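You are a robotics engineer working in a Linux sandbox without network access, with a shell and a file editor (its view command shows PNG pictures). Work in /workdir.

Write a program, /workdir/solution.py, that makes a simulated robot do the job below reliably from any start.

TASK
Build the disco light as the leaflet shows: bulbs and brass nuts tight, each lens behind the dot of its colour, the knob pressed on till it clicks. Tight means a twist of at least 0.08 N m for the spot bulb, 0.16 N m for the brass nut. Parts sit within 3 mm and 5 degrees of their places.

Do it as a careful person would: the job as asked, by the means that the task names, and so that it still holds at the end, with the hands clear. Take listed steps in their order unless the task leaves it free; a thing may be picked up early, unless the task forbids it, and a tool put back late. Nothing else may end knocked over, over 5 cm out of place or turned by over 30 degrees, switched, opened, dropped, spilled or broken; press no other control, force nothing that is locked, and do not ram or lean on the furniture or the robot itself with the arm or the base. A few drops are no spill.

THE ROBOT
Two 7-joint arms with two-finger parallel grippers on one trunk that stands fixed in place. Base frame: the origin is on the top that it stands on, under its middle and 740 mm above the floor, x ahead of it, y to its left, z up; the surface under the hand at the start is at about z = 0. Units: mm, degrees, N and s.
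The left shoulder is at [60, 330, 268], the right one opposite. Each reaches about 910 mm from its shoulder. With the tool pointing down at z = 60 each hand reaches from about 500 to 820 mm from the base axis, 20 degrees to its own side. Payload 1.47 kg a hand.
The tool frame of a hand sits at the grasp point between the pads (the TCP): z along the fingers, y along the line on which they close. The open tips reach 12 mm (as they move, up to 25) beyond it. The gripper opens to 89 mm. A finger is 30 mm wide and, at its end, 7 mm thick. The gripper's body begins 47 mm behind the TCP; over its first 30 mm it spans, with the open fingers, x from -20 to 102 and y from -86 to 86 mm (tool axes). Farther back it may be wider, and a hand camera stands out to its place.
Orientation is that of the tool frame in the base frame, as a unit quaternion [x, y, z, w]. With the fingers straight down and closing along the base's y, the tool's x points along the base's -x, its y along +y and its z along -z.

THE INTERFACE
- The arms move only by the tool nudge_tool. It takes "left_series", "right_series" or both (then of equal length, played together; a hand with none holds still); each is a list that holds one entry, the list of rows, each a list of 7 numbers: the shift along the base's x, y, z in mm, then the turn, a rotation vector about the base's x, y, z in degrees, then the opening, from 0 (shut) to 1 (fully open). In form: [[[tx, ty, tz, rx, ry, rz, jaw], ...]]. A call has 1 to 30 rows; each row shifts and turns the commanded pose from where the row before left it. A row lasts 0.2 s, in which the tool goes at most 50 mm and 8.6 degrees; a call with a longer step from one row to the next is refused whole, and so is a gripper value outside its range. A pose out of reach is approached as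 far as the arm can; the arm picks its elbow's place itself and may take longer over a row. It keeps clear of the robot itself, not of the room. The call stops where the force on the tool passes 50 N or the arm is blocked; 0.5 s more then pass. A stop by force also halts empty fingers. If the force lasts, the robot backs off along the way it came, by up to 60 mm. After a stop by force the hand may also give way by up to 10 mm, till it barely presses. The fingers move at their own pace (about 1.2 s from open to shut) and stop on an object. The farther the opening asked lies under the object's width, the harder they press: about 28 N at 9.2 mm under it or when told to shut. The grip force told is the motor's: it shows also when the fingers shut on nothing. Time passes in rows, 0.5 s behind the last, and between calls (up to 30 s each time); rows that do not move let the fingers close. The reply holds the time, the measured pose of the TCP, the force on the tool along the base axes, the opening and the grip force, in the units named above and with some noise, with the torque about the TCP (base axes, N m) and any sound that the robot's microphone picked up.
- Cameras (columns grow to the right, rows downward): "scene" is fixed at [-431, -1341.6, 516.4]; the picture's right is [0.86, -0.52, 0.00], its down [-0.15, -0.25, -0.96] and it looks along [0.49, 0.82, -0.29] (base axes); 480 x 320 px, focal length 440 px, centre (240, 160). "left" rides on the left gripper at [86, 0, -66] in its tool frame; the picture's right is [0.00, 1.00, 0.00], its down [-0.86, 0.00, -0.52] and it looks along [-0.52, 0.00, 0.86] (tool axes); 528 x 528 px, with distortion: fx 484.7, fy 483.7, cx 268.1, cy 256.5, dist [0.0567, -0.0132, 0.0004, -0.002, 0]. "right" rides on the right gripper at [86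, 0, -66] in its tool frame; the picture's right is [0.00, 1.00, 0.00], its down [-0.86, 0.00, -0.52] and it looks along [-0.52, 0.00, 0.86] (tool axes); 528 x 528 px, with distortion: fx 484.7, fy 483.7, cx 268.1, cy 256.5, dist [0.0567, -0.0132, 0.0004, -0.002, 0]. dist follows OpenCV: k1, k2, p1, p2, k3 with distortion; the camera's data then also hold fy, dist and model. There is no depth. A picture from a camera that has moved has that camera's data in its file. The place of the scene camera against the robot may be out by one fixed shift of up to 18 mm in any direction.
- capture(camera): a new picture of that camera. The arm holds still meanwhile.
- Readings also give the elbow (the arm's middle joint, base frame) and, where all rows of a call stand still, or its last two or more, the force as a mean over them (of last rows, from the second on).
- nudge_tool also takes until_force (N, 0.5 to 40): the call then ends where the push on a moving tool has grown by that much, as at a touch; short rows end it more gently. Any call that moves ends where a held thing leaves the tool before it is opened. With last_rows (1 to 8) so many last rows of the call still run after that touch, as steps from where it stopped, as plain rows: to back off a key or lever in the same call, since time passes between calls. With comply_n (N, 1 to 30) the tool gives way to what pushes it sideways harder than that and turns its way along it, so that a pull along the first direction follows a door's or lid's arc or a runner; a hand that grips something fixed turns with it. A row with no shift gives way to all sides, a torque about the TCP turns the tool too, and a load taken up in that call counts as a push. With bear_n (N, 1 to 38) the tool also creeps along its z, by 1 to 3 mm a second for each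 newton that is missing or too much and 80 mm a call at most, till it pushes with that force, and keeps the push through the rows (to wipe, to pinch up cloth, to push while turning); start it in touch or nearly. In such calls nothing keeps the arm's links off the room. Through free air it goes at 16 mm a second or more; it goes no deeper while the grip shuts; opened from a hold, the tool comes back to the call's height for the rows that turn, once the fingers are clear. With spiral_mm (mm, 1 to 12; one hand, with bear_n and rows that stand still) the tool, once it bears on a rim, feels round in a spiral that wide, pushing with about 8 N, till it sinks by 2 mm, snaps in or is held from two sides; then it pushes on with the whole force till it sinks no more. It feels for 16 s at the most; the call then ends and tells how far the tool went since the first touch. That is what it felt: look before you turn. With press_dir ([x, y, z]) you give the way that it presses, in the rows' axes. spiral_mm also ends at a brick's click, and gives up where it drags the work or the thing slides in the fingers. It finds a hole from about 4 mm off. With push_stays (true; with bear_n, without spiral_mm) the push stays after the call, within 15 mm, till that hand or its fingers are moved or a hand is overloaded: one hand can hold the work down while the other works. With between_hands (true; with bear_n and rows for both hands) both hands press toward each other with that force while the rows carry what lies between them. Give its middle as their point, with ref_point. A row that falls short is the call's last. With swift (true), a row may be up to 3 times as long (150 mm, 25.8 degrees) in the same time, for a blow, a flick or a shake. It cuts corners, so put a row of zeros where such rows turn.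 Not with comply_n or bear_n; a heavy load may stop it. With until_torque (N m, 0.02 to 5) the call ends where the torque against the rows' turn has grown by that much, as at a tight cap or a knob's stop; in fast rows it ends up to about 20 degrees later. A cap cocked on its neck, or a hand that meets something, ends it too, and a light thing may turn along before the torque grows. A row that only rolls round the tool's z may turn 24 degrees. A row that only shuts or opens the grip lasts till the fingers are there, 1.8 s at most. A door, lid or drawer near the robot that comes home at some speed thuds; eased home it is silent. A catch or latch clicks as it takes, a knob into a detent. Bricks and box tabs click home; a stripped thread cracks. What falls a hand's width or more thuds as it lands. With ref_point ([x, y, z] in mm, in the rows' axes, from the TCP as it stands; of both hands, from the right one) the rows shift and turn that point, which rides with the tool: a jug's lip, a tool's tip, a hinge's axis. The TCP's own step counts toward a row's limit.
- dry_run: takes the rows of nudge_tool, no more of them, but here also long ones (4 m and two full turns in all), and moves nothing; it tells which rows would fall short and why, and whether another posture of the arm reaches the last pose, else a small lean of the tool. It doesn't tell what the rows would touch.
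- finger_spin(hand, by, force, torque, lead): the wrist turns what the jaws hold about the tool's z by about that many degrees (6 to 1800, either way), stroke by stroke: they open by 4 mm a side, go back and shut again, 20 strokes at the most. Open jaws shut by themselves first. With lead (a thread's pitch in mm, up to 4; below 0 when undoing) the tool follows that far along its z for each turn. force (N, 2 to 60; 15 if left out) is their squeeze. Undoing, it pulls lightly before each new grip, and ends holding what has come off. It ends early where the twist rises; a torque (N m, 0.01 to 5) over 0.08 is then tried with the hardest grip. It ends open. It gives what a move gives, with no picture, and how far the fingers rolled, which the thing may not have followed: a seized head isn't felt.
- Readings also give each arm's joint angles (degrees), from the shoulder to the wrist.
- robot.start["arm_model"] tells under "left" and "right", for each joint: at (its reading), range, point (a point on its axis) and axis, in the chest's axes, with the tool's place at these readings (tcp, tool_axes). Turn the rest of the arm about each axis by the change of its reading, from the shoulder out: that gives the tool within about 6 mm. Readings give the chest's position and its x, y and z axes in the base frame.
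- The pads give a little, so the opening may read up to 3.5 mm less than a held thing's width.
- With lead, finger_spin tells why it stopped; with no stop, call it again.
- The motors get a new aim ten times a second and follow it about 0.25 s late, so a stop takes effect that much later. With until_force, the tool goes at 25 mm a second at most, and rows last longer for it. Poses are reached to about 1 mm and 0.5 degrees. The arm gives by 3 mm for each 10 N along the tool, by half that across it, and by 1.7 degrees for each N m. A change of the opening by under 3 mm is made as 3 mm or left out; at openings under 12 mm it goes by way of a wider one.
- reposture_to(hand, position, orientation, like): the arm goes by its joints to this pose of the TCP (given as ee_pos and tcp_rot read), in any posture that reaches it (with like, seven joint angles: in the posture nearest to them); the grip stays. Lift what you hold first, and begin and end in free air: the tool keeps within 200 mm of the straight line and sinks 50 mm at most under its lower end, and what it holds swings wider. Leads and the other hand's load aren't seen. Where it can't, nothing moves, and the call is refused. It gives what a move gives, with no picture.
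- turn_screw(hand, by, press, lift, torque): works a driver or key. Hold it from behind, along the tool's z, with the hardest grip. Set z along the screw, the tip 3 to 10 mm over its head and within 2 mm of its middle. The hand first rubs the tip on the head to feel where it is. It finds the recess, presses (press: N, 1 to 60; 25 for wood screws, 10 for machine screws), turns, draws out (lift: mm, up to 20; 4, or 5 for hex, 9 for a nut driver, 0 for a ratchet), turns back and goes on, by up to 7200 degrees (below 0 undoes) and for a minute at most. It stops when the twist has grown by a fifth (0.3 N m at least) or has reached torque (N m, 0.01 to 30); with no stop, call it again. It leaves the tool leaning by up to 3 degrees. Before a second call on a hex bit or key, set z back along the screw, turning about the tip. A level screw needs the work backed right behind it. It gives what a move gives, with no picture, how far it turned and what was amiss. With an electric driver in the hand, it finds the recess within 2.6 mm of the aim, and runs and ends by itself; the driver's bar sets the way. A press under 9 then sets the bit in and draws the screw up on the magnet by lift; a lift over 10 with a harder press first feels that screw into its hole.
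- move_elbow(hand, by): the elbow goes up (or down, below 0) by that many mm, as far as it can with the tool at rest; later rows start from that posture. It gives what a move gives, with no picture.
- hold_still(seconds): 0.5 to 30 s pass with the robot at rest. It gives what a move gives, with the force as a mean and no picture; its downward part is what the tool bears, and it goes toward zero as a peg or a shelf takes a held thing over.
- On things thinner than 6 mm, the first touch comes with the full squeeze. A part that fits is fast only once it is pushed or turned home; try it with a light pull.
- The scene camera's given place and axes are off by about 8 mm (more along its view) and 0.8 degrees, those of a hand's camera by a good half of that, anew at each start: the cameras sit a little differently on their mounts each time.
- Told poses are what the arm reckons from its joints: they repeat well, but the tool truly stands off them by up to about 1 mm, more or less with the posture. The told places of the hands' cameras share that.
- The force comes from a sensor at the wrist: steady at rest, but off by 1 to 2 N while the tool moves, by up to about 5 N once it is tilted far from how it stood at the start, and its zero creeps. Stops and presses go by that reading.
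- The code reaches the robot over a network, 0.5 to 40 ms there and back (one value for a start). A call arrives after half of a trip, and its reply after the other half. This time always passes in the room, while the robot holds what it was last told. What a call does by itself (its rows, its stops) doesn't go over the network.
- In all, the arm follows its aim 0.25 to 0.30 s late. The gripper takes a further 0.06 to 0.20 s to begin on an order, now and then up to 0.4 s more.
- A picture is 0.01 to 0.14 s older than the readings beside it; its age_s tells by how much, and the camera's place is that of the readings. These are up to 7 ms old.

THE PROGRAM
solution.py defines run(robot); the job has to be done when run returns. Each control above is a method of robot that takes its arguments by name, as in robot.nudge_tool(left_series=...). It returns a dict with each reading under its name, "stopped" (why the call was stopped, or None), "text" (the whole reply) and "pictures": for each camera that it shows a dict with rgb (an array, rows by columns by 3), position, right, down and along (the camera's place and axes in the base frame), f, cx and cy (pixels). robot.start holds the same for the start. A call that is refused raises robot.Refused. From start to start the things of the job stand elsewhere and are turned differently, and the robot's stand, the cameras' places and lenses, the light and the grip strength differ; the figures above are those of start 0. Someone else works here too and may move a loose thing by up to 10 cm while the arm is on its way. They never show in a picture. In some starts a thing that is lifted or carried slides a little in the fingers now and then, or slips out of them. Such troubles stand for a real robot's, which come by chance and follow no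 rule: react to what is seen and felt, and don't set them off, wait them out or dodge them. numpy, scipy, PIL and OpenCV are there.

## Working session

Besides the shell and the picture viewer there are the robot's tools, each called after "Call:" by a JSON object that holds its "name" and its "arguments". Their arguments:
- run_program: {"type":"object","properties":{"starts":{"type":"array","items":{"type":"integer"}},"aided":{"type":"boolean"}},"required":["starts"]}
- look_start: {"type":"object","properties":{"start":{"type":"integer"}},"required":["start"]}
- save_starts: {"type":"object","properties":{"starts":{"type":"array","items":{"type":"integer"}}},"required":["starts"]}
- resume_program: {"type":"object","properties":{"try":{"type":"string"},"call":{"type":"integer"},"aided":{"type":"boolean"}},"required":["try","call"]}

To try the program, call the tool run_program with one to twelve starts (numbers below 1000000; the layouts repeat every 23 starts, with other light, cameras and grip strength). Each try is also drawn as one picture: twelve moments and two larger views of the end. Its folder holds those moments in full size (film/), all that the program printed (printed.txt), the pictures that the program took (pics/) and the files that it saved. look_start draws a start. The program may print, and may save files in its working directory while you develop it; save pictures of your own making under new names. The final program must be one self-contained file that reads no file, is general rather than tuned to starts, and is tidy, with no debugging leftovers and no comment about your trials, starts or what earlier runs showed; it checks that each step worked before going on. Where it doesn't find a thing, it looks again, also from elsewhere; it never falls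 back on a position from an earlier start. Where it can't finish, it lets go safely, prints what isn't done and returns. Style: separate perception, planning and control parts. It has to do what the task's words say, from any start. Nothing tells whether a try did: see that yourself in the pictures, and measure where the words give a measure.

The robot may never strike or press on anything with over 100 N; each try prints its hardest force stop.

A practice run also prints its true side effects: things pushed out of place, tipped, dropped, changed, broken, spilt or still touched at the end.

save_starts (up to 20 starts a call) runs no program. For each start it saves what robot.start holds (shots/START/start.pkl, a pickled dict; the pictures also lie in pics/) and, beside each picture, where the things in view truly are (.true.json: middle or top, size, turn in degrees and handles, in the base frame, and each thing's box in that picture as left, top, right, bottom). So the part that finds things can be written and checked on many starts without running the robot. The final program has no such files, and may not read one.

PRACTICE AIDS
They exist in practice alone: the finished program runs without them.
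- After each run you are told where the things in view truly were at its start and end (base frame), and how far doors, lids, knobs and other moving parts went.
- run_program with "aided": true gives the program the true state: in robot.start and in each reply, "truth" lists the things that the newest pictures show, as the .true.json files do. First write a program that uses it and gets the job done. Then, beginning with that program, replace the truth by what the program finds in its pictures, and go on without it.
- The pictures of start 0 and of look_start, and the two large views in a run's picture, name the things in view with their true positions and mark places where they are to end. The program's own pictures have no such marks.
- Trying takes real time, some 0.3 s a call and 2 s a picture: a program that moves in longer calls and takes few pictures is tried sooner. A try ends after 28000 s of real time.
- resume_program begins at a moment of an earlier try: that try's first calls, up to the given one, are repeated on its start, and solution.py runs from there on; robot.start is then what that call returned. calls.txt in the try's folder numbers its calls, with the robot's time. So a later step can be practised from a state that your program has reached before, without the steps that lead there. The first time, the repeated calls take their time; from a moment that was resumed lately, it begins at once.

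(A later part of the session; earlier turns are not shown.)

```bash
cd /workdir && cat src/c_see.py
```

```text
# ======================================================================================
# Perception
# ======================================================================================


class Camera:
    """What is learnt about one hand camera: how it sits on the hand and how it shows the bench."""

    def __init__(self):
        self.mount = CAMERA_MOUNT
        self.bench_colour = None
        self.calibrated = False

    def learn_colour(self, views):
        pixels = np.vstack([view.rgb[::6, ::6].reshape(-1, 3) for view in views])
        red, green, blue = pixels.T
        bluish = pixels[(blue > 1.2 * red) & (blue > green) & (blue < 2.5 * red) & (blue > 40)]
        brightness = bluish.sum(axis=1)
        self.bench_colour = np.median(bluish[brightness >= np.median(brightness)], axis=0)


GREY = np.array([1.15, 1.0, 0.85])  # a colourless thing, as a multiple of the bench's colour


def ramp(value, low, high):
    return np.clip((value - low) / (high - low), 0, 1)


class View:
    """One picture of a hand camera, with the pose of the tool when it was taken."""

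    def __init__(self, picture, tool_place, opening, camera):
        told = np.column_stack([picture['right'], picture['down'], picture['along']])
        self.tool = Pose(tool_place, Rotation.from_matrix(told).as_matrix() @ CAMERA_MOUNT.axes.T)
        self.camera, self.opening = camera, opening
        self.rgb = np.asarray(picture['rgb'], np.float32)
        self.focal = np.array([picture['f'], picture.get('fy', picture['f'])])
        self.centre = np.array([picture['cx'], picture['cy']])
        self.distortion = list(picture.get('dist', np.zeros(5)))

    @property
    def eye(self):
        return self.tool * self.camera.mount

    def project(self, points):
        seen = self.eye.inverse()(points)
        depth = np.maximum(seen[..., 2], 5.0)
        x, y = seen[..., 0] / depth, seen[..., 1] / depth
        k1, k2, p1, p2, k3 = self.distortion
        square = np.minimum(x * x + y * y, 1.0)
        gain = 1 + square * (k1 + square * (k2 + square * k3))
        bent = np.stack([x * gain + 2 * p1 * x * y + p2 * (square + 2 * x * x),
                         y * gain + 2 * p2 * x * y + p1 * (square + 2 * y * y)], axis=-1)
        return bent * self.focal + self.centre

    def cover(self, pieces, grow=0):
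        """Mask of the pixels that these convex pieces (base frame) fill."""
        mask = np.zeros(self.rgb.shape[:2], np.uint8)
        for piece in pieces:
            spots = np.clip(self.project(piece), -5000, 5000).astype(np.float32)
            cv2.fillConvexPoly(mask, np.round(cv2.convexHull(spots) * 8).astype(np.int32), 1, shift=3)
        size = np.ones((2 * abs(grow) + 1,) * 2, np.uint8)
        return (cv2.dilate if grow > 0 else cv2.erode)(mask, size)

    def clear(self, hiding=()):
        """Mask of the pixels that neither the fingers nor the hiding pieces cover."""
        fingers = [self.tool(piece) for piece in finger_pieces(self.opening)]
        mask = 1 - self.cover(fingers + list(hiding), grow=4)
        mask[:3] = mask[-3:] = mask[:, :3] = mask[:, -3:] = 0
        return mask

    @cached_property
    def slopes(self):
        """Products of the colour gradients: xx, xy and yy."""
        smooth = cv2.GaussianBlur(self.rgb, (0, 0), 0.9)
        across, down = np.gradient(smooth, axis=1), np.gradient(smooth, axis=0)
        return np.dstack([(a * b).sum(axis=2) for a, b in ((across, across), (across, down), (down, down))])

    def edge_strength(self, spots, normals):
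        """Colour change per pixel along the normals (n, 2) at the spots (n, m, 2)."""
        xx, xy, yy = np.moveaxis(sample(self.slopes, spots), -1, 0)
        x, y = normals[:, :1], normals[:, 1:]
        return np.sqrt(np.maximum(xx * x * x + 2 * xy * x * y + yy * y * y, 0))

    def tint(self, name):
        """How much each pixel looks like that colour, judged against the colour of the bench."""
        colour = cv2.GaussianBlur(self.rgb, (0, 0), 0.7) / self.camera.bench_colour.astype(np.float32)
        total = colour.sum(axis=2)
        red, green, blue = np.moveaxis((colour + 0.06) / (total[..., None] + 0.18), -1, 0)
        tints = {
            'red': lambda: ramp(red - green, 0.28, 0.42),
            'green': lambda: ramp(green - np.maximum(red, blue), 0.04, 0.16),
            'blue': lambda: ramp(blue - red, 0.12, 0.24),
            'yellow': lambda: ramp(green - blue, 0.10, 0.18) * ramp(red, 0.36, 0.42),
            'white': lambda: ramp(total, 2.8, 4.4) * ramp(blue, 0.17, 0.22) * ramp(red - blue, 0.02, 0.06),
            'paper': lambda: ramp(total, 0.8, 1.6) * ramp(red - blue, 0.04, 0.09),
            'bright': lambda: ramp(total, 0.0, 4.0),
            'vivid': lambda: ramp(np.ptp(colour / GREY, axis=2), 0.2, 0.5)}
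        return tints[name]().astype(np.float32)


def sample(image, spots):
    return cv2.remap(image, spots.astype(np.float32), None, cv2.INTER_LINEAR, borderValue=0)


# ---- Rough places: patterns in the view from above ----

CELL = 2.0


def top_view(views, tint, height, centre, reach, hiding=()):
    """A tint as it lies in a level plane, averaged over the views, and where any of them sees it."""
    steps = np.arange(-round(reach / CELL), round(reach / CELL) + 1) * CELL
    x, y = np.meshgrid(centre[0] + steps, centre[1] + steps)
    plane = np.dstack([x, y, np.full_like(x, height)])
    total, count = np.zeros((2, *x.shape), np.float32)
    for view in views:
        spots = view.project(plane)
        seen = sample(view.clear(hiding).astype(np.float32), spots)
        total += seen * sample(view.tint(tint), spots)
        count += seen
    return plane, total / np.maximum(count, 1e-3), np.minimum(count, 1)


def search(views, pattern, centre, reach, hiding=(), most=8):
    """Poses within reach of the centre at which the pattern shows, the clearest first."""
    plane, tint, seen = top_view(views, pattern.tint, pattern.height, centre, reach + pattern.size, hiding)
    steps = np.arange(-round(pattern.size / CELL), round(pattern.size / CELL) + 1) * CELL
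    offsets = np.dstack(np.meshgrid(steps, steps))

    def mean(region):
        kernel = (region / region.sum()).astype(np.float32)
        filtered = [cv2.filter2D(image, -1, kernel, borderType=cv2.BORDER_CONSTANT) for image in (tint * seen, seen)]
        return filtered[0] / np.maximum(filtered[1], 0.7)

    best, best_yaw = np.zeros((2, *tint.shape), np.float32)
    for yaw in pattern.yaws:
        x, y = np.moveaxis(offsets @ yawed(yaw)[:2, :2], -1, 0)
        score = mean(pattern.inside(x, y)) - mean(pattern.around(x, y))
        best_yaw[score > best] = yaw
        best = np.maximum(best, score)
    peaks = (best == cv2.dilate(best, np.ones((15, 15)))) & (best > pattern.least)
    peaks &= np.linalg.norm(plane[..., :2] - centre[:2], axis=2) < reach
    order = np.argsort(-best[peaks])[:most]
    return [(float(score), Pose((*place[:2], pattern.floor), yawed(yaw)))
            for score, place, yaw in zip(best[peaks][order], plane[peaks][order], best_yaw[peaks][order])]


# ---- Exact places: a model's edges laid on the picture's ----

FAINTEST_EDGE = 3.5


def outline(view, piece, pose):
    """Points (own frame) along the silhouette of a convex piece, and its normals in the picture."""
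    spots = view.project(pose(piece))
    order = cv2.convexHull(spots.astype(np.float32), returnPoints=False)[:, 0]
    order = np.r_[order, order[0]]
    sides = np.diff(spots[order], axis=0)
    lengths = np.linalg.norm(sides, axis=1) + 1e-9
    ends = np.r_[0, np.cumsum(lengths)]
    along = np.linspace(0, ends[-1], int(np.clip(ends[-1] / 3, 12, 160)), endpoint=False)
    side = np.searchsorted(ends, along, side='right') - 1
    points = np.column_stack([np.interp(along, ends, column) for column in piece[order].T])
    return points, sides[side][:, ::-1] * (1, -1) / lengths[side][:, None]


class Edges:
    """The edges of a shape that one view should show, and where they are found in it."""

    def __init__(self, view, shape, pose, hiding=()):
        self.view = view
        clear = view.clear(hiding)
        fill = view.cover([pose(piece) for piece in shape.pieces], grow=-2) if len(shape.pieces) > 1 else 0
        points, normals = [], []
        for pieces, mask in ((shape.pieces, clear * (1 - fill)), (shape.marks, clear)):
            for piece in pieces:
                rim, across = outline(view, piece, pose)
                shown = sample(mask.astype(np.float32), view.project(pose(rim))[None])[0] > 0.5
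                points.append(rim[shown])
                normals.append(across[shown])
        self.points, self.normals = np.vstack(points), np.vstack(normals)
        self.spots = view.project(pose(self.points))
        self.found = self.spots
        self.weight = np.zeros(len(self.points))

    def best_shift(self, reach):
        """The shift in the picture that lays most of the outline on edges."""
        steps = np.arange(-reach, reach + 1.0)
        shifts = np.dstack(np.meshgrid(steps, steps)).reshape(-1, 2)
        strength = self.view.edge_strength(self.spots[:, None] + shifts, self.normals)
        return shifts[np.argmax((strength / (strength + 4 * FAINTEST_EDGE)).sum(axis=0))]

    def match(self, window, reach=0):
        """Find the nearest clear edge across each point, within window pixels."""
        spots = self.spots + (self.best_shift(reach) if reach else 0)
        steps = np.arange(-np.ceil(window) - 1, np.ceil(window) + 2)
        strength = self.view.edge_strength(spots[:, None] + steps[:, None] * self.normals[:, None], self.normals)
        before, here, after = strength[:, :-2], strength[:, 1:-1], strength[:, 2:]
        crest = (here >= before) & (here > after) & (here > FAINTEST_EDGE)
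        pick = np.argmax(crest * np.sqrt(here) / (1 + (steps[1:-1] / window) ** 2), axis=1)
        before, here, after, crest = (a[np.arange(len(pick)), pick] for a in (before, here, after, crest))
        offset = steps[1:-1][pick] + 0.5 * (after - before) / np.maximum(2 * here - before - after, 1e-6)
        self.found = spots + (crest * offset)[:, None] * self.normals
        self.weight = crest * here / (here + 2 * FAINTEST_EDGE)
        return self

    def misses(self, pose):
        return ((self.view.project(pose(self.points)) - self.found) * self.normals).sum(axis=1)

    def hits(self, pose):
        return int(((np.abs(self.misses(pose)) < 1.2) & (self.weight > 0)).sum())


def shown_edges(views, shape, pose, hiding=()):
    edges = [Edges(view, shape, pose, hiding) for view in views]
    return [each for each in edges if len(each.points) >= 10]


def solve(misses, count):
    return least_squares(misses, np.zeros(count), loss='cauchy', f_scale=0.5, xtol=1e-4, ftol=1e-4).x


def fit(views, shape, pose, free, hiding=(), reach=5, settle=True):
    """The pose near this one that suits the pictures best, and the share of its edges that show."""
    spread = np.eye(6)[list(free)]
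    support = 0.0
    for window, shift in ((4.0, reach), (2.5, 0), (2.0, 0)) if settle else ((4.0, reach), (2.0, reach)):
        edges = [each.match(window, shift) for each in shown_edges(views, shape, pose, hiding)]
        if not edges:
            return pose, 0.0

        def misses(change):
            moved = pose.changed(change @ spread)
            return np.concatenate([each.misses(moved) * each.weight for each in edges] + [0.05 * change])

        pose = pose.changed(solve(misses, len(free)) @ spread)
        hits = sum(each.hits(pose) if settle else np.count_nonzero(each.weight) for each in edges)
        support = hits / sum(len(each.points) for each in edges)
    return pose, support


def calibrate(camera, views, shape, pose, hiding=()):
    """Learn how the camera sits on the hand from views of the case; gives the case's pose."""
    spread = np.eye(6)[list(ON_BENCH_TURNING)]
    for window, shift in ((5.0, 20), (4.0, 6), (2.5, 0), (2.0, 0)):
        edges = [each.match(window, shift) for each in shown_edges(views, shape, pose, hiding)]

        mount, start = camera.mount, pose

        def adjust(change):
            camera.mount = mount.changed(change[:6])
            return start.changed(change[6:] @ spread)

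        def misses(change):
            moved = adjust(change)
            return np.concatenate([each.misses(moved) * each.weight for each in edges] + [0.05 * change])

        pose = adjust(solve(misses, 9))
    return pose, sum(each.hits(pose) for each in edges) / max(sum(len(each.points) for each in edges), 1)


def colour_at(views, points):
    """Mean colour at the points over the views that show them all, as a multiple of the bench's."""
    colours = []
    for view in views:
        spots = view.project(points)[None]
        if sample(view.clear(), spots).all():
            colours.append(sample(view.rgb, spots)[0].mean(axis=0) / view.camera.bench_colour)
    return np.mean(colours, axis=0) if colours else np.ones(3)


# ---- What stands where ----

MIDDLE, SPAN = np.array([320.0, -230.0, 0.0]), 580.0  # of the stretch of bench that the hands reach
SURE = 0.55  # share of its edges that a thing has to show


class Bench:
    """What is known of the things on the bench, and how pictures add to it."""

    def __init__(self):
        self.case = None
        self.leaflet = None
        self.loose = []
        self.fitted = {}  # the pose of the part on each seat, in the case's frame
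        self.bulb_holes = []

    def fitted_parts(self):
        return [Part(seat.kind, self.case * pose) for seat, pose in self.fitted.items()]

    def hiding(self, but=None):
        """Pieces of the things that may hide a loose part."""
        parts = [part for part in self.loose + self.fitted_parts() if part is not but]
        return [self.case(piece) for piece in (CASE_BOX, *POSTS)] + [p for part in parts for p in part.pieces()]

    def find_bare_case(self, views):
        rows = search(views, SOCKETS_PATTERN, MIDDLE, SPAN, most=3)
        fits = [fit(views, BARE_CASE, row * Pose((0, 0, 0), yawed(side)) * Pose((0, -LAMP_Y, 0)),
                    ON_BENCH_TURNING, reach=16, settle=False) for _, row in rows for side in (0, 180)]
        pose, support = max(fits, key=lambda each: each[1], default=(None, 0))
        if support > SURE:
            self.case = pose
        return support > SURE

    def dot_colours(self, views):
        colours = [colour_at(views, self.case(ring(4, CASE_TOP, 8, (x, DOT_Y)))) / GREY for x in LAMP_X]
        order = max(itertools.permutations(range(3)),
                    key=lambda order: sum(colour[i] for colour, i in zip(colours, order)))
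        return [LENS_COLOURS[i] for i in order]

    def track_case(self, views, held=()):
        """Lay the case's marks on the pictures again; False if they are not where they were."""
        marks = Shape([], DOTS + SOCKETS + STUDS)
        hiding = list(held) + [piece for part in self.fitted_parts() for piece in part.pieces()]
        pose, support = fit(views, marks, self.case, ON_BENCH_TURNING, hiding)
        if support > SURE:
            self.case = pose
        return support

    def find_leaflet(self, views):
        behind = self.case((0, 200, 0))
        for _, pose in search(views, LEAFLET_PATTERN, behind, 260):
            if pose.inverse()(self.case.place)[1] < -60:
                self.leaflet = pose
                return True
        return False

    def is_clear_spot(self, place):
        """False within the case or the leaflet, whose sockets and drawings look like parts."""
        in_case = (np.abs(self.case.inverse()(place)[:2]) < (155, 65)).all()
        x, y, _ = self.leaflet.inverse()(place)
        return not in_case and not (abs(x) < 210 and y > 0)

    def sightings(self, views, kind, centre, reach, but=None):
        """Poses at which the views show a part of this kind, the surest first."""
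        found = []
        for score, rough in search(views, kind.pattern, centre, reach):
            if not self.is_clear_spot(rough.place):
                continue
            pose, support = fit(views, kind.shape, rough, kind.free, self.hiding(but))
            if kind in (KNOB, NUT):
                middle, top = (colour_at(views, pose(ring(radius, kind.size[2], 8))).sum() for radius in (1, 7))
                support *= (middle < 0.8 * top) == (kind is NUT)
            if support > SURE:
                found.append((score * support, pose))
        return [pose for _, pose in sorted(found, key=lambda each: -each[0])]

    def take_stock(self, views, kinds):
        """Look for one loose part for each of the kinds; gives the kinds that were not found."""
        self.loose, missing = [], []
        for kind in dict.fromkeys(kinds):
            poses = self.sightings(views, kind, MIDDLE, SPAN)[:kinds.count(kind)]
            self.loose += [Part(kind, pose) for pose in poses]
            missing += [kind] * (kinds.count(kind) - len(poses))
        self.bulb_holes = self.bulb_holes or [part.pose.place for part in self.loose if part.kind is BULB]
        return missing

    def track_part(self, views, part):
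        """Find the part again near where it was; False if it is not there."""
        others = [other.pose.place for other in self.loose if other.kind is part.kind and other is not part]
        for pose in self.sightings(views, part.kind, part.pose.place, 130, but=part):
            if all(flat_distance(pose.place, other) > 15 for other in others):
                step = 360 / len(part.kind.turns)
                part.pose = Pose(pose.place, part.pose.axes @ yawed(
                    wrapped(pose.yaw - part.pose.yaw, step) * (part.kind.free == ON_BENCH_TURNING)))
                return True
        return False
```

```bash
cd /workdir && cat src/d_kin.py src/e_control.py
```

```text
# ======================================================================================
# Planning
# ======================================================================================


class Kinematics:
    """One arm's joints, from the robot's own arm model. Postures keep the elbow on top."""

    JOINT_MARGIN = np.array([10, 25, 10, 0.8, 10, 10, 12])
    STRAIGHTEST_ELBOW = 28.0

    def __init__(self, hand, model, chest):
        self.hand = hand
        self.reading = np.array(model['at'], float)
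        self.range = np.array(model['range'], float)
        self.points = np.array(model['point'], float) + chest
        self.axes = np.array(model['axis'], float)
        self.axes /= np.linalg.norm(self.axes, axis=1, keepdims=True)
        self.tool = Pose(np.array(model['tcp']) + chest,
                         Rotation.from_matrix(np.array(model['tool_axes']).T).as_matrix())

    def chain(self, joints):
        """The tool's pose, and a point and the direction of each joint axis."""
        moved, points, axes = Pose(np.zeros(3)), [], []
        for point, axis, angle in zip(self.points, self.axes, joints - self.reading):
            points.append(moved(point))
            axes.append(moved.axes @ axis)
            about = turn(axis * angle)
            moved = moved * Pose(point - about @ point, about)
        return moved * self.tool, np.array(points), np.array(axes)

    def tool_pose(self, joints):
        return self.chain(joints)[0]

    def posture(self, pose):
        """Joint angles that reach the pose with room to spare, or None."""
        swing = bearing(pose([0, 0, -245]) - COLUMN[self.hand]) * np.sign(self.axes[0, 2])
        joints = np.array([swing, -10, 0, 125, 0, 70, 0], float)
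        wrong = self.tool_pose(joints).axes.T @ pose.axes
        roll = np.degrees(np.arctan2(wrong[1, 0] - wrong[0, 1], wrong[0, 0] + wrong[1, 1]))
        joints[6] = roll * np.sign(self.axes[6] @ self.tool.axes[:, 2])
        for _ in range(30):
            tool, points, axes = self.chain(joints)
            error = np.r_[(pose.place - tool.place) / 300, np.radians(turn_vector(pose.axes @ tool.axes.T))]
            jacobian = np.r_[np.cross(axes, tool.place - points).T / 300, axes.T]
            inverse = jacobian.T @ np.linalg.inv(jacobian @ jacobian.T + 1e-4 * np.eye(6))
            untwist = -np.radians(joints) * (0, 0, 0.7, 0, 0.2, 0, 0)
            step = np.degrees(inverse @ (error - jacobian @ untwist) + untwist)
            joints += step * min(1.0, 25 / max(np.abs(step).max(), 1e-9))
            if np.abs(step).max() < 0.1:
                break
        joints[6] = wrapped(joints[6])
        inside = np.minimum(joints - self.range[:, 0], self.range[:, 1] - joints) > self.JOINT_MARGIN
        if np.abs(error).max() < 3e-3 and inside.all() and joints[3] > self.STRAIGHTEST_ELBOW:
            return joints
        return None


def camera_pose(target, distance, heading, steepness):
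    """Tool pose whose camera looks at target along heading, that steeply downward."""
    axes = tool_axes(heading, 58.92 - steepness)
    eye = np.asarray(target, float) - distance * axes @ CAMERA_MOUNT.axes[:, 2]
    return Pose(eye - axes @ CAMERA_MOUNT.place, axes)


def survey_poses(shift=0):
    """Right-hand poses whose pictures together cover the bench within reach."""
    near = [(swing + shift, 250, 500, 72) for swing in (-85, -50, -15, 20, 55, 90)]
    far = [(swing + shift, 520, 500, 86) for swing in (65, 35, 5, -25, -55)]
    return [camera_pose(COLUMN['right'] + yawed(swing) @ (radius, 0, 0), distance, swing + 180, steepness)
            for swing, radius, distance, steepness in near + far]


def over_case(hand, case, along, height, roll):
    """Fingers down over the case, or as near to it as the arm comfortably gets."""
    spot = case((along, 0, 0)) - COLUMN[hand]
    swing = bearing(spot)
    radius = np.clip(np.linalg.norm(spot), 250, 570)
    return Pose(COLUMN[hand] + yawed(swing) @ (radius, 0, height), tool_axes(swing + 180 + roll))


def calibration_poses(hand, case):
    return ([over_case(hand, case, along, 320, roll) for along, roll in ((-80, -110), (80, 0), (-40, 110))]
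            + [over_case(hand, case, 0, 215, roll) for roll in (120, 40, -40, -120)])


def parking_pose(hand):
    """Out of the other arm's way: the right arm swung aside, the left drawn in over its column."""
    swing, radius, height = (-115, 560, 380) if hand == 'right' else (10, 180, 430)
    return Pose(COLUMN[hand] + yawed(swing) @ (radius, 0, height), tool_axes(swing + 180))


# ---- Keeping clear ----

@dataclass
class Solid:
    """A box with these half sizes, widened by a radius round its z: an obstacle."""
    pose: Pose
    half: tuple
    radius: float = 0.0

    def distance(self, points):
        x, y, cap = (np.abs((points - self.pose.place) @ self.pose.axes) - self.half).T
        side = np.hypot(np.maximum(x, 0), np.maximum(y, 0)) + np.minimum(np.maximum(x, y), 0) - self.radius
        return np.hypot(np.maximum(side, 0), np.maximum(cap, 0)) + np.minimum(np.maximum(side, cap), 0)


def pillar(place, radius, top, bottom=-50.0):
    return Solid(Pose((*place[:2], (top + bottom) / 2)), (0, 0, (top - bottom) / 2), radius)


def part_solids(part):
    solids = []
    for piece in part.kind.shape.pieces:
        middle, half = (piece.max(axis=0) + piece.min(axis=0)) / 2, np.ptp(piece, axis=0) / 2
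        radius = half[0] * (part.kind is not PLATE)
        solids.append(Solid(part.pose * Pose(middle), half - (radius, radius, 0), radius))
    return solids


def obstacles(bench, hand, but=None):
    """Everything that this hand has to keep clear of while the other one is parked."""
    other = HANDS[1 - HANDS.index(hand)]
    parked = parking_pose(other)
    solids = [Solid(Pose((0, 0, -100)), (2000, 2000, 100)),
              pillar((0, 0), 50, 80), Solid(Pose((-30, 0, 90)), (96, 29, 12)),
              Solid(Pose((-22, 0, 100), turn((0, -13, 0))) * Pose((0, 0, 350)), (24, 17, 350)),
              pillar(COLUMN[hand], 62, 330, 160),
              Solid(Pose(COLUMN[other] + 400 * UP, yawed(parked.yaw)), (0, 62, 200), 75),
              pillar(parked.place, 115, 700, parked.place[2] - 25)]
    solids += [pillar(column, radius, top) for column in COLUMN.values() for radius, top in ((48, 160), (65, 14))]
    if bench.case:
        solids.append(Solid(bench.case, (155, 65, CASE_TOP)))
        solids += [pillar(bench.case((x, LAMP_Y, 0)), 23, 64) for x in LAMP_X]
        solids += [pillar(bench.case((x, LAMP_Y, 0)), radius, top)
                   for x in POST_X for radius, top in ((6, 129), (3, 147))]
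    if bench.leaflet:
        solids.append(Solid(bench.leaflet * Pose((0, 0, 0), turn((-27, 0, 0))) * Pose((0, 48, 150)), (214, 52, 152)))
    solids += [pillar(hole, 36, 26) for hole in bench.bulb_holes]
    parts = [part for part in bench.loose + bench.fitted_parts() if part is not but] if bench.case else []
    return solids + [solid for part in parts for solid in part_solids(part)]


def surface(pieces, spacing):
    """Points about that far apart on the faces of convex pieces."""
    points = []
    for piece in pieces:
        for a, b, c in piece[ConvexHull(piece).simplices]:
            count = int(max(np.linalg.norm([a - b, b - c, c - a], axis=1)) / spacing) + 1
            u, v = np.dstack(np.meshgrid(*[np.linspace(0, 1, count + 1)] * 2)).reshape(-1, 2).T
            points.append((a + np.outer(u, b - a) + np.outer(v, c - a))[u + v < 1.001])
    points = np.vstack(points)
    _, kept = np.unique(np.round(points / spacing), axis=0, return_index=True)
    return np.vstack([points[kept], *(piece for piece in pieces if len(piece) <= 12)])


@lru_cache(maxsize=None)
def hand_surface(opening):
    return np.vstack([surface(finger_pieces(opening), 6), surface(BODY_PIECES, 14)])


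def clearances(solids, points, poses):
    """How near the points of the tool come to each solid over these poses."""
    placed = np.vstack([pose(points) for pose in poses])
    return np.array([solid.distance(placed).min() for solid in solids])


def backed(pose, distance):
    return pose.changed((0, 0, -distance, 0, 0, 0))


def route(kinematics, start, joints, goal, points, solids):
    """The lowest clear way by the joints: pairs of pose and posture, from over start to over goal."""
    room = np.minimum(20, np.minimum(*(clearances(solids, points, [end]) for end in (start, goal))) - 2)
    for rises in sorted(itertools.product(range(0, 241, 40), repeat=2), key=lambda pair: sum(pair) + max(pair)):
        ends = [backed(end, rise) for end, rise in zip((start, goal), rises)]
        first, last = kinematics.posture(ends[0]) if rises[0] else joints, kinematics.posture(ends[1])
        if first is None or last is None:
            continue
        count = int(np.abs(last - first).max() / 4) + 2
        poses = [kinematics.tool_pose(each) for each in np.linspace(first, last, count)]
        if (clearances(solids, points, poses) > room).all():
            postures = np.linspace(first, last, int(abs(last[0] - first[0]) / 50) + 2)[1:-1]
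            return [(ends[0], first), *((kinematics.tool_pose(each), each) for each in postures), (ends[1], last)]
    return None


# ---- Grasps ----

FINGER_GAP = 7.0  # between an open finger and the part
HOVER = 85.0  # how far back the hand looks and travels
SPIN_START, SPIN_STROKE = -80.0, 170.0  # the wrist's angles while it screws


def grip_frame(kind, lean=0.0, offset=0.0):
    """The tool in the frame of the part that it holds. A leaning hand grips with its pads' low corners."""
    along = np.clip(0.6 * lean, -11, 11)
    axes = tool_axes(0, lean)
    height = kind.grip + (15 - abs(along)) * abs(np.sin(np.radians(lean)))
    return Pose((offset, 0, height) - axes @ (along, 0, tip_depth(kind.width)), axes)


@dataclass
class Grasp:
    """A way to bring a part to a seat. The turns are those of the grip round the part's axis."""
    hand: str
    part: Part
    frame: Pose
    pick_turn: float
    place_turn: float
    cost: float

    def at_part(self):
        return self.part.pose * Pose((0, 0, 0), yawed(self.pick_turn)) * self.frame

    def at_seat(self, case, seat, height):
        return case * seat.pose(height) * Pose((0, 0, 0), yawed(self.place_turn)) * self.frame


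def pick_rise(kind):
    """How far the hand goes straight down onto a part, and straight up with it."""
    return max(kind.size[2] - kind.grip + 8, 30)


def place_rise(kind):
    return kind.entry - kind.seated + 8


def station_cost(kinematics, solids, kind, low, rise, screwing=False):
    """How awkward it is to come down to this pose of the tool; None if it cannot be done."""
    poses = [low, low.raised(rise), backed(low.raised(rise), HOVER)]
    if screwing:
        poses += [low.changed((0, 0, kind.seated - kind.home, 0, 0, roll)) for roll in np.linspace(0, SPIN_STROKE, 8)]
    postures = []
    for pose in poses[:4] + poses[4:][-1:]:
        postures.append(kinematics.posture(pose))
        if postures[-1] is None:
            return None
    if screwing and postures[0][6] > 0:
        return None
    opening = kind.width + 2 * (9.0 if screwing else FINGER_GAP)
    near = [solid for solid in solids if solid.distance(low.place[None])[0] < 300]
    room = clearances(near, hand_surface(opening), poses)
    if room.min() < 1.0:
        return None
    wrist = abs(postures[0][6] - SPIN_START * screwing)
    folded = max(max(posture[3] for posture in postures) - 175, 0)
    return float((np.maximum(14 - room, 0) ** 2).sum() / 10 + (wrist / 50) ** 2 + folded ** 2)


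def best_turns(kinematics, solids, kind, pose, frame, rise, screwing=False):
    """(cost, turn) for the turns at which the hand can hold a part that stands at the pose."""
    costs = [(station_cost(kinematics, solids, kind, pose * Pose((0, 0, 0), yawed(angle)) * frame, rise, screwing), angle)
             for angle in kind.turns]
    return sorted(each for each in costs if each[0] is not None)


def grasps(bench, arms, seat):
    """Ways to bring a loose part to the seat, the easiest first."""
    kind, found = seat.kind, []
    for hand, lean, offset in itertools.product(HANDS, kind.leans, kind.offsets):
        base = 25 * HANDS.index(hand) + 0.4 * abs(lean) + 0.2 * abs(offset)
        if found and base > min(grasp.cost for grasp in found):
            continue
        kinematics, frame = arms[hand].kinematics, grip_frame(kind, lean, offset)
        places = best_turns(kinematics, obstacles(bench, hand), kind, bench.case * seat.pose(kind.seated),
                            frame, place_rise(kind), screwing=kind is BULB)
        for part in [part for part in bench.loose if part.kind is kind and places]:
            picks = best_turns(kinematics, obstacles(bench, hand, but=part), kind, part.pose, frame, pick_rise(kind))
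            found += [Grasp(hand, part, frame, pick, place, base + pick_cost + place_cost)
                      for pick_cost, pick in picks[:3] for place_cost, place in places[:2]]
    return sorted(found, key=lambda grasp: grasp.cost)

# ======================================================================================
# Control
# ======================================================================================


class Arm:
    """Moves one arm and its fingers, and keeps what the robot last told of them."""

    def __init__(self, robot, hand):
        self.robot, self.hand = robot, hand
        self.reply = robot.start
        self.kinematics = Kinematics(hand, robot.start['arm_model'][hand],
                                     np.array(robot.start['chest position']))
        self.aim = self.pose
        self.opening = FULL_OPENING

    def reading(self, name):
        return self.reply[f'{self.hand}_{name}']

    @property
    def pose(self):
        return Pose(self.reading('ee_pos'), Rotation.from_quat(self.reading('tcp_rot')).as_matrix())

    @property
    def joints(self):
        return np.array(self.reading('joint angles'), float)

    @property
    def width(self):
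        return float(self.reading('gripper_width'))

    def heard(self, sound):
        return sound in str(self.reply.get('heard'))

    def _take(self, reply, aim=None):
        """Keep a reply. Rows count from the commanded pose, which the readings only scatter round."""
        self.reply = reply
        if aim is None or reply['stopped'] or np.linalg.norm(aim.place - self.pose.place) > 6:
            self.aim = self.pose
        else:
            self.aim = between(aim, self.pose, 0.3)
        return not reply['stopped']

    def _rows(self, rows, aim, **options):
        series = [[[*map(float, row), self.opening / FULL_OPENING] for row in rows]]
        return self._take(self.robot.nudge_tool(**{f'{self.hand}_series': series}, **options), aim)

    def move(self, target, step=30.0, **options):
        """Go straight to the target; False if something stopped the tool on the way."""
        start = self.aim
        whole = np.r_[target.place - start.place, turn_vector(target.axes @ start.axes.T)]
        count = int(max(np.linalg.norm(whole[:3]) / step, np.linalg.norm(whole[3:]) / 7)) + 1
        for done in range(0, count, 30):
            rows = min(30, count - done)
            if not self._rows([whole / count] * rows, between(start, target, (done + rows) / count), **options):
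                return False
        return True

    def feel(self, target, force, step=3.0):
        """Go toward the target until the push has grown by force; True at a touch."""
        return not self.move(target, step, until_force=force)

    def grip(self, opening):
        self.opening = float(np.clip(opening, 0, FULL_OPENING))
        self._rows([np.zeros(6)], self.aim)

    def swing(self, pose, joints):
        """Go by the joints; False if the robot refuses or is stopped."""
        try:
            reply = self.robot.reposture_to(
                hand=self.hand, position=pose.place.tolist(), like=joints.tolist(),
                orientation=Rotation.from_matrix(pose.axes).as_quat().tolist())
        except self.robot.Refused:
            return False
        return self._take(reply, pose)

    def picture(self):
        return self.robot.capture(camera=self.hand)['pictures'][self.hand]
```

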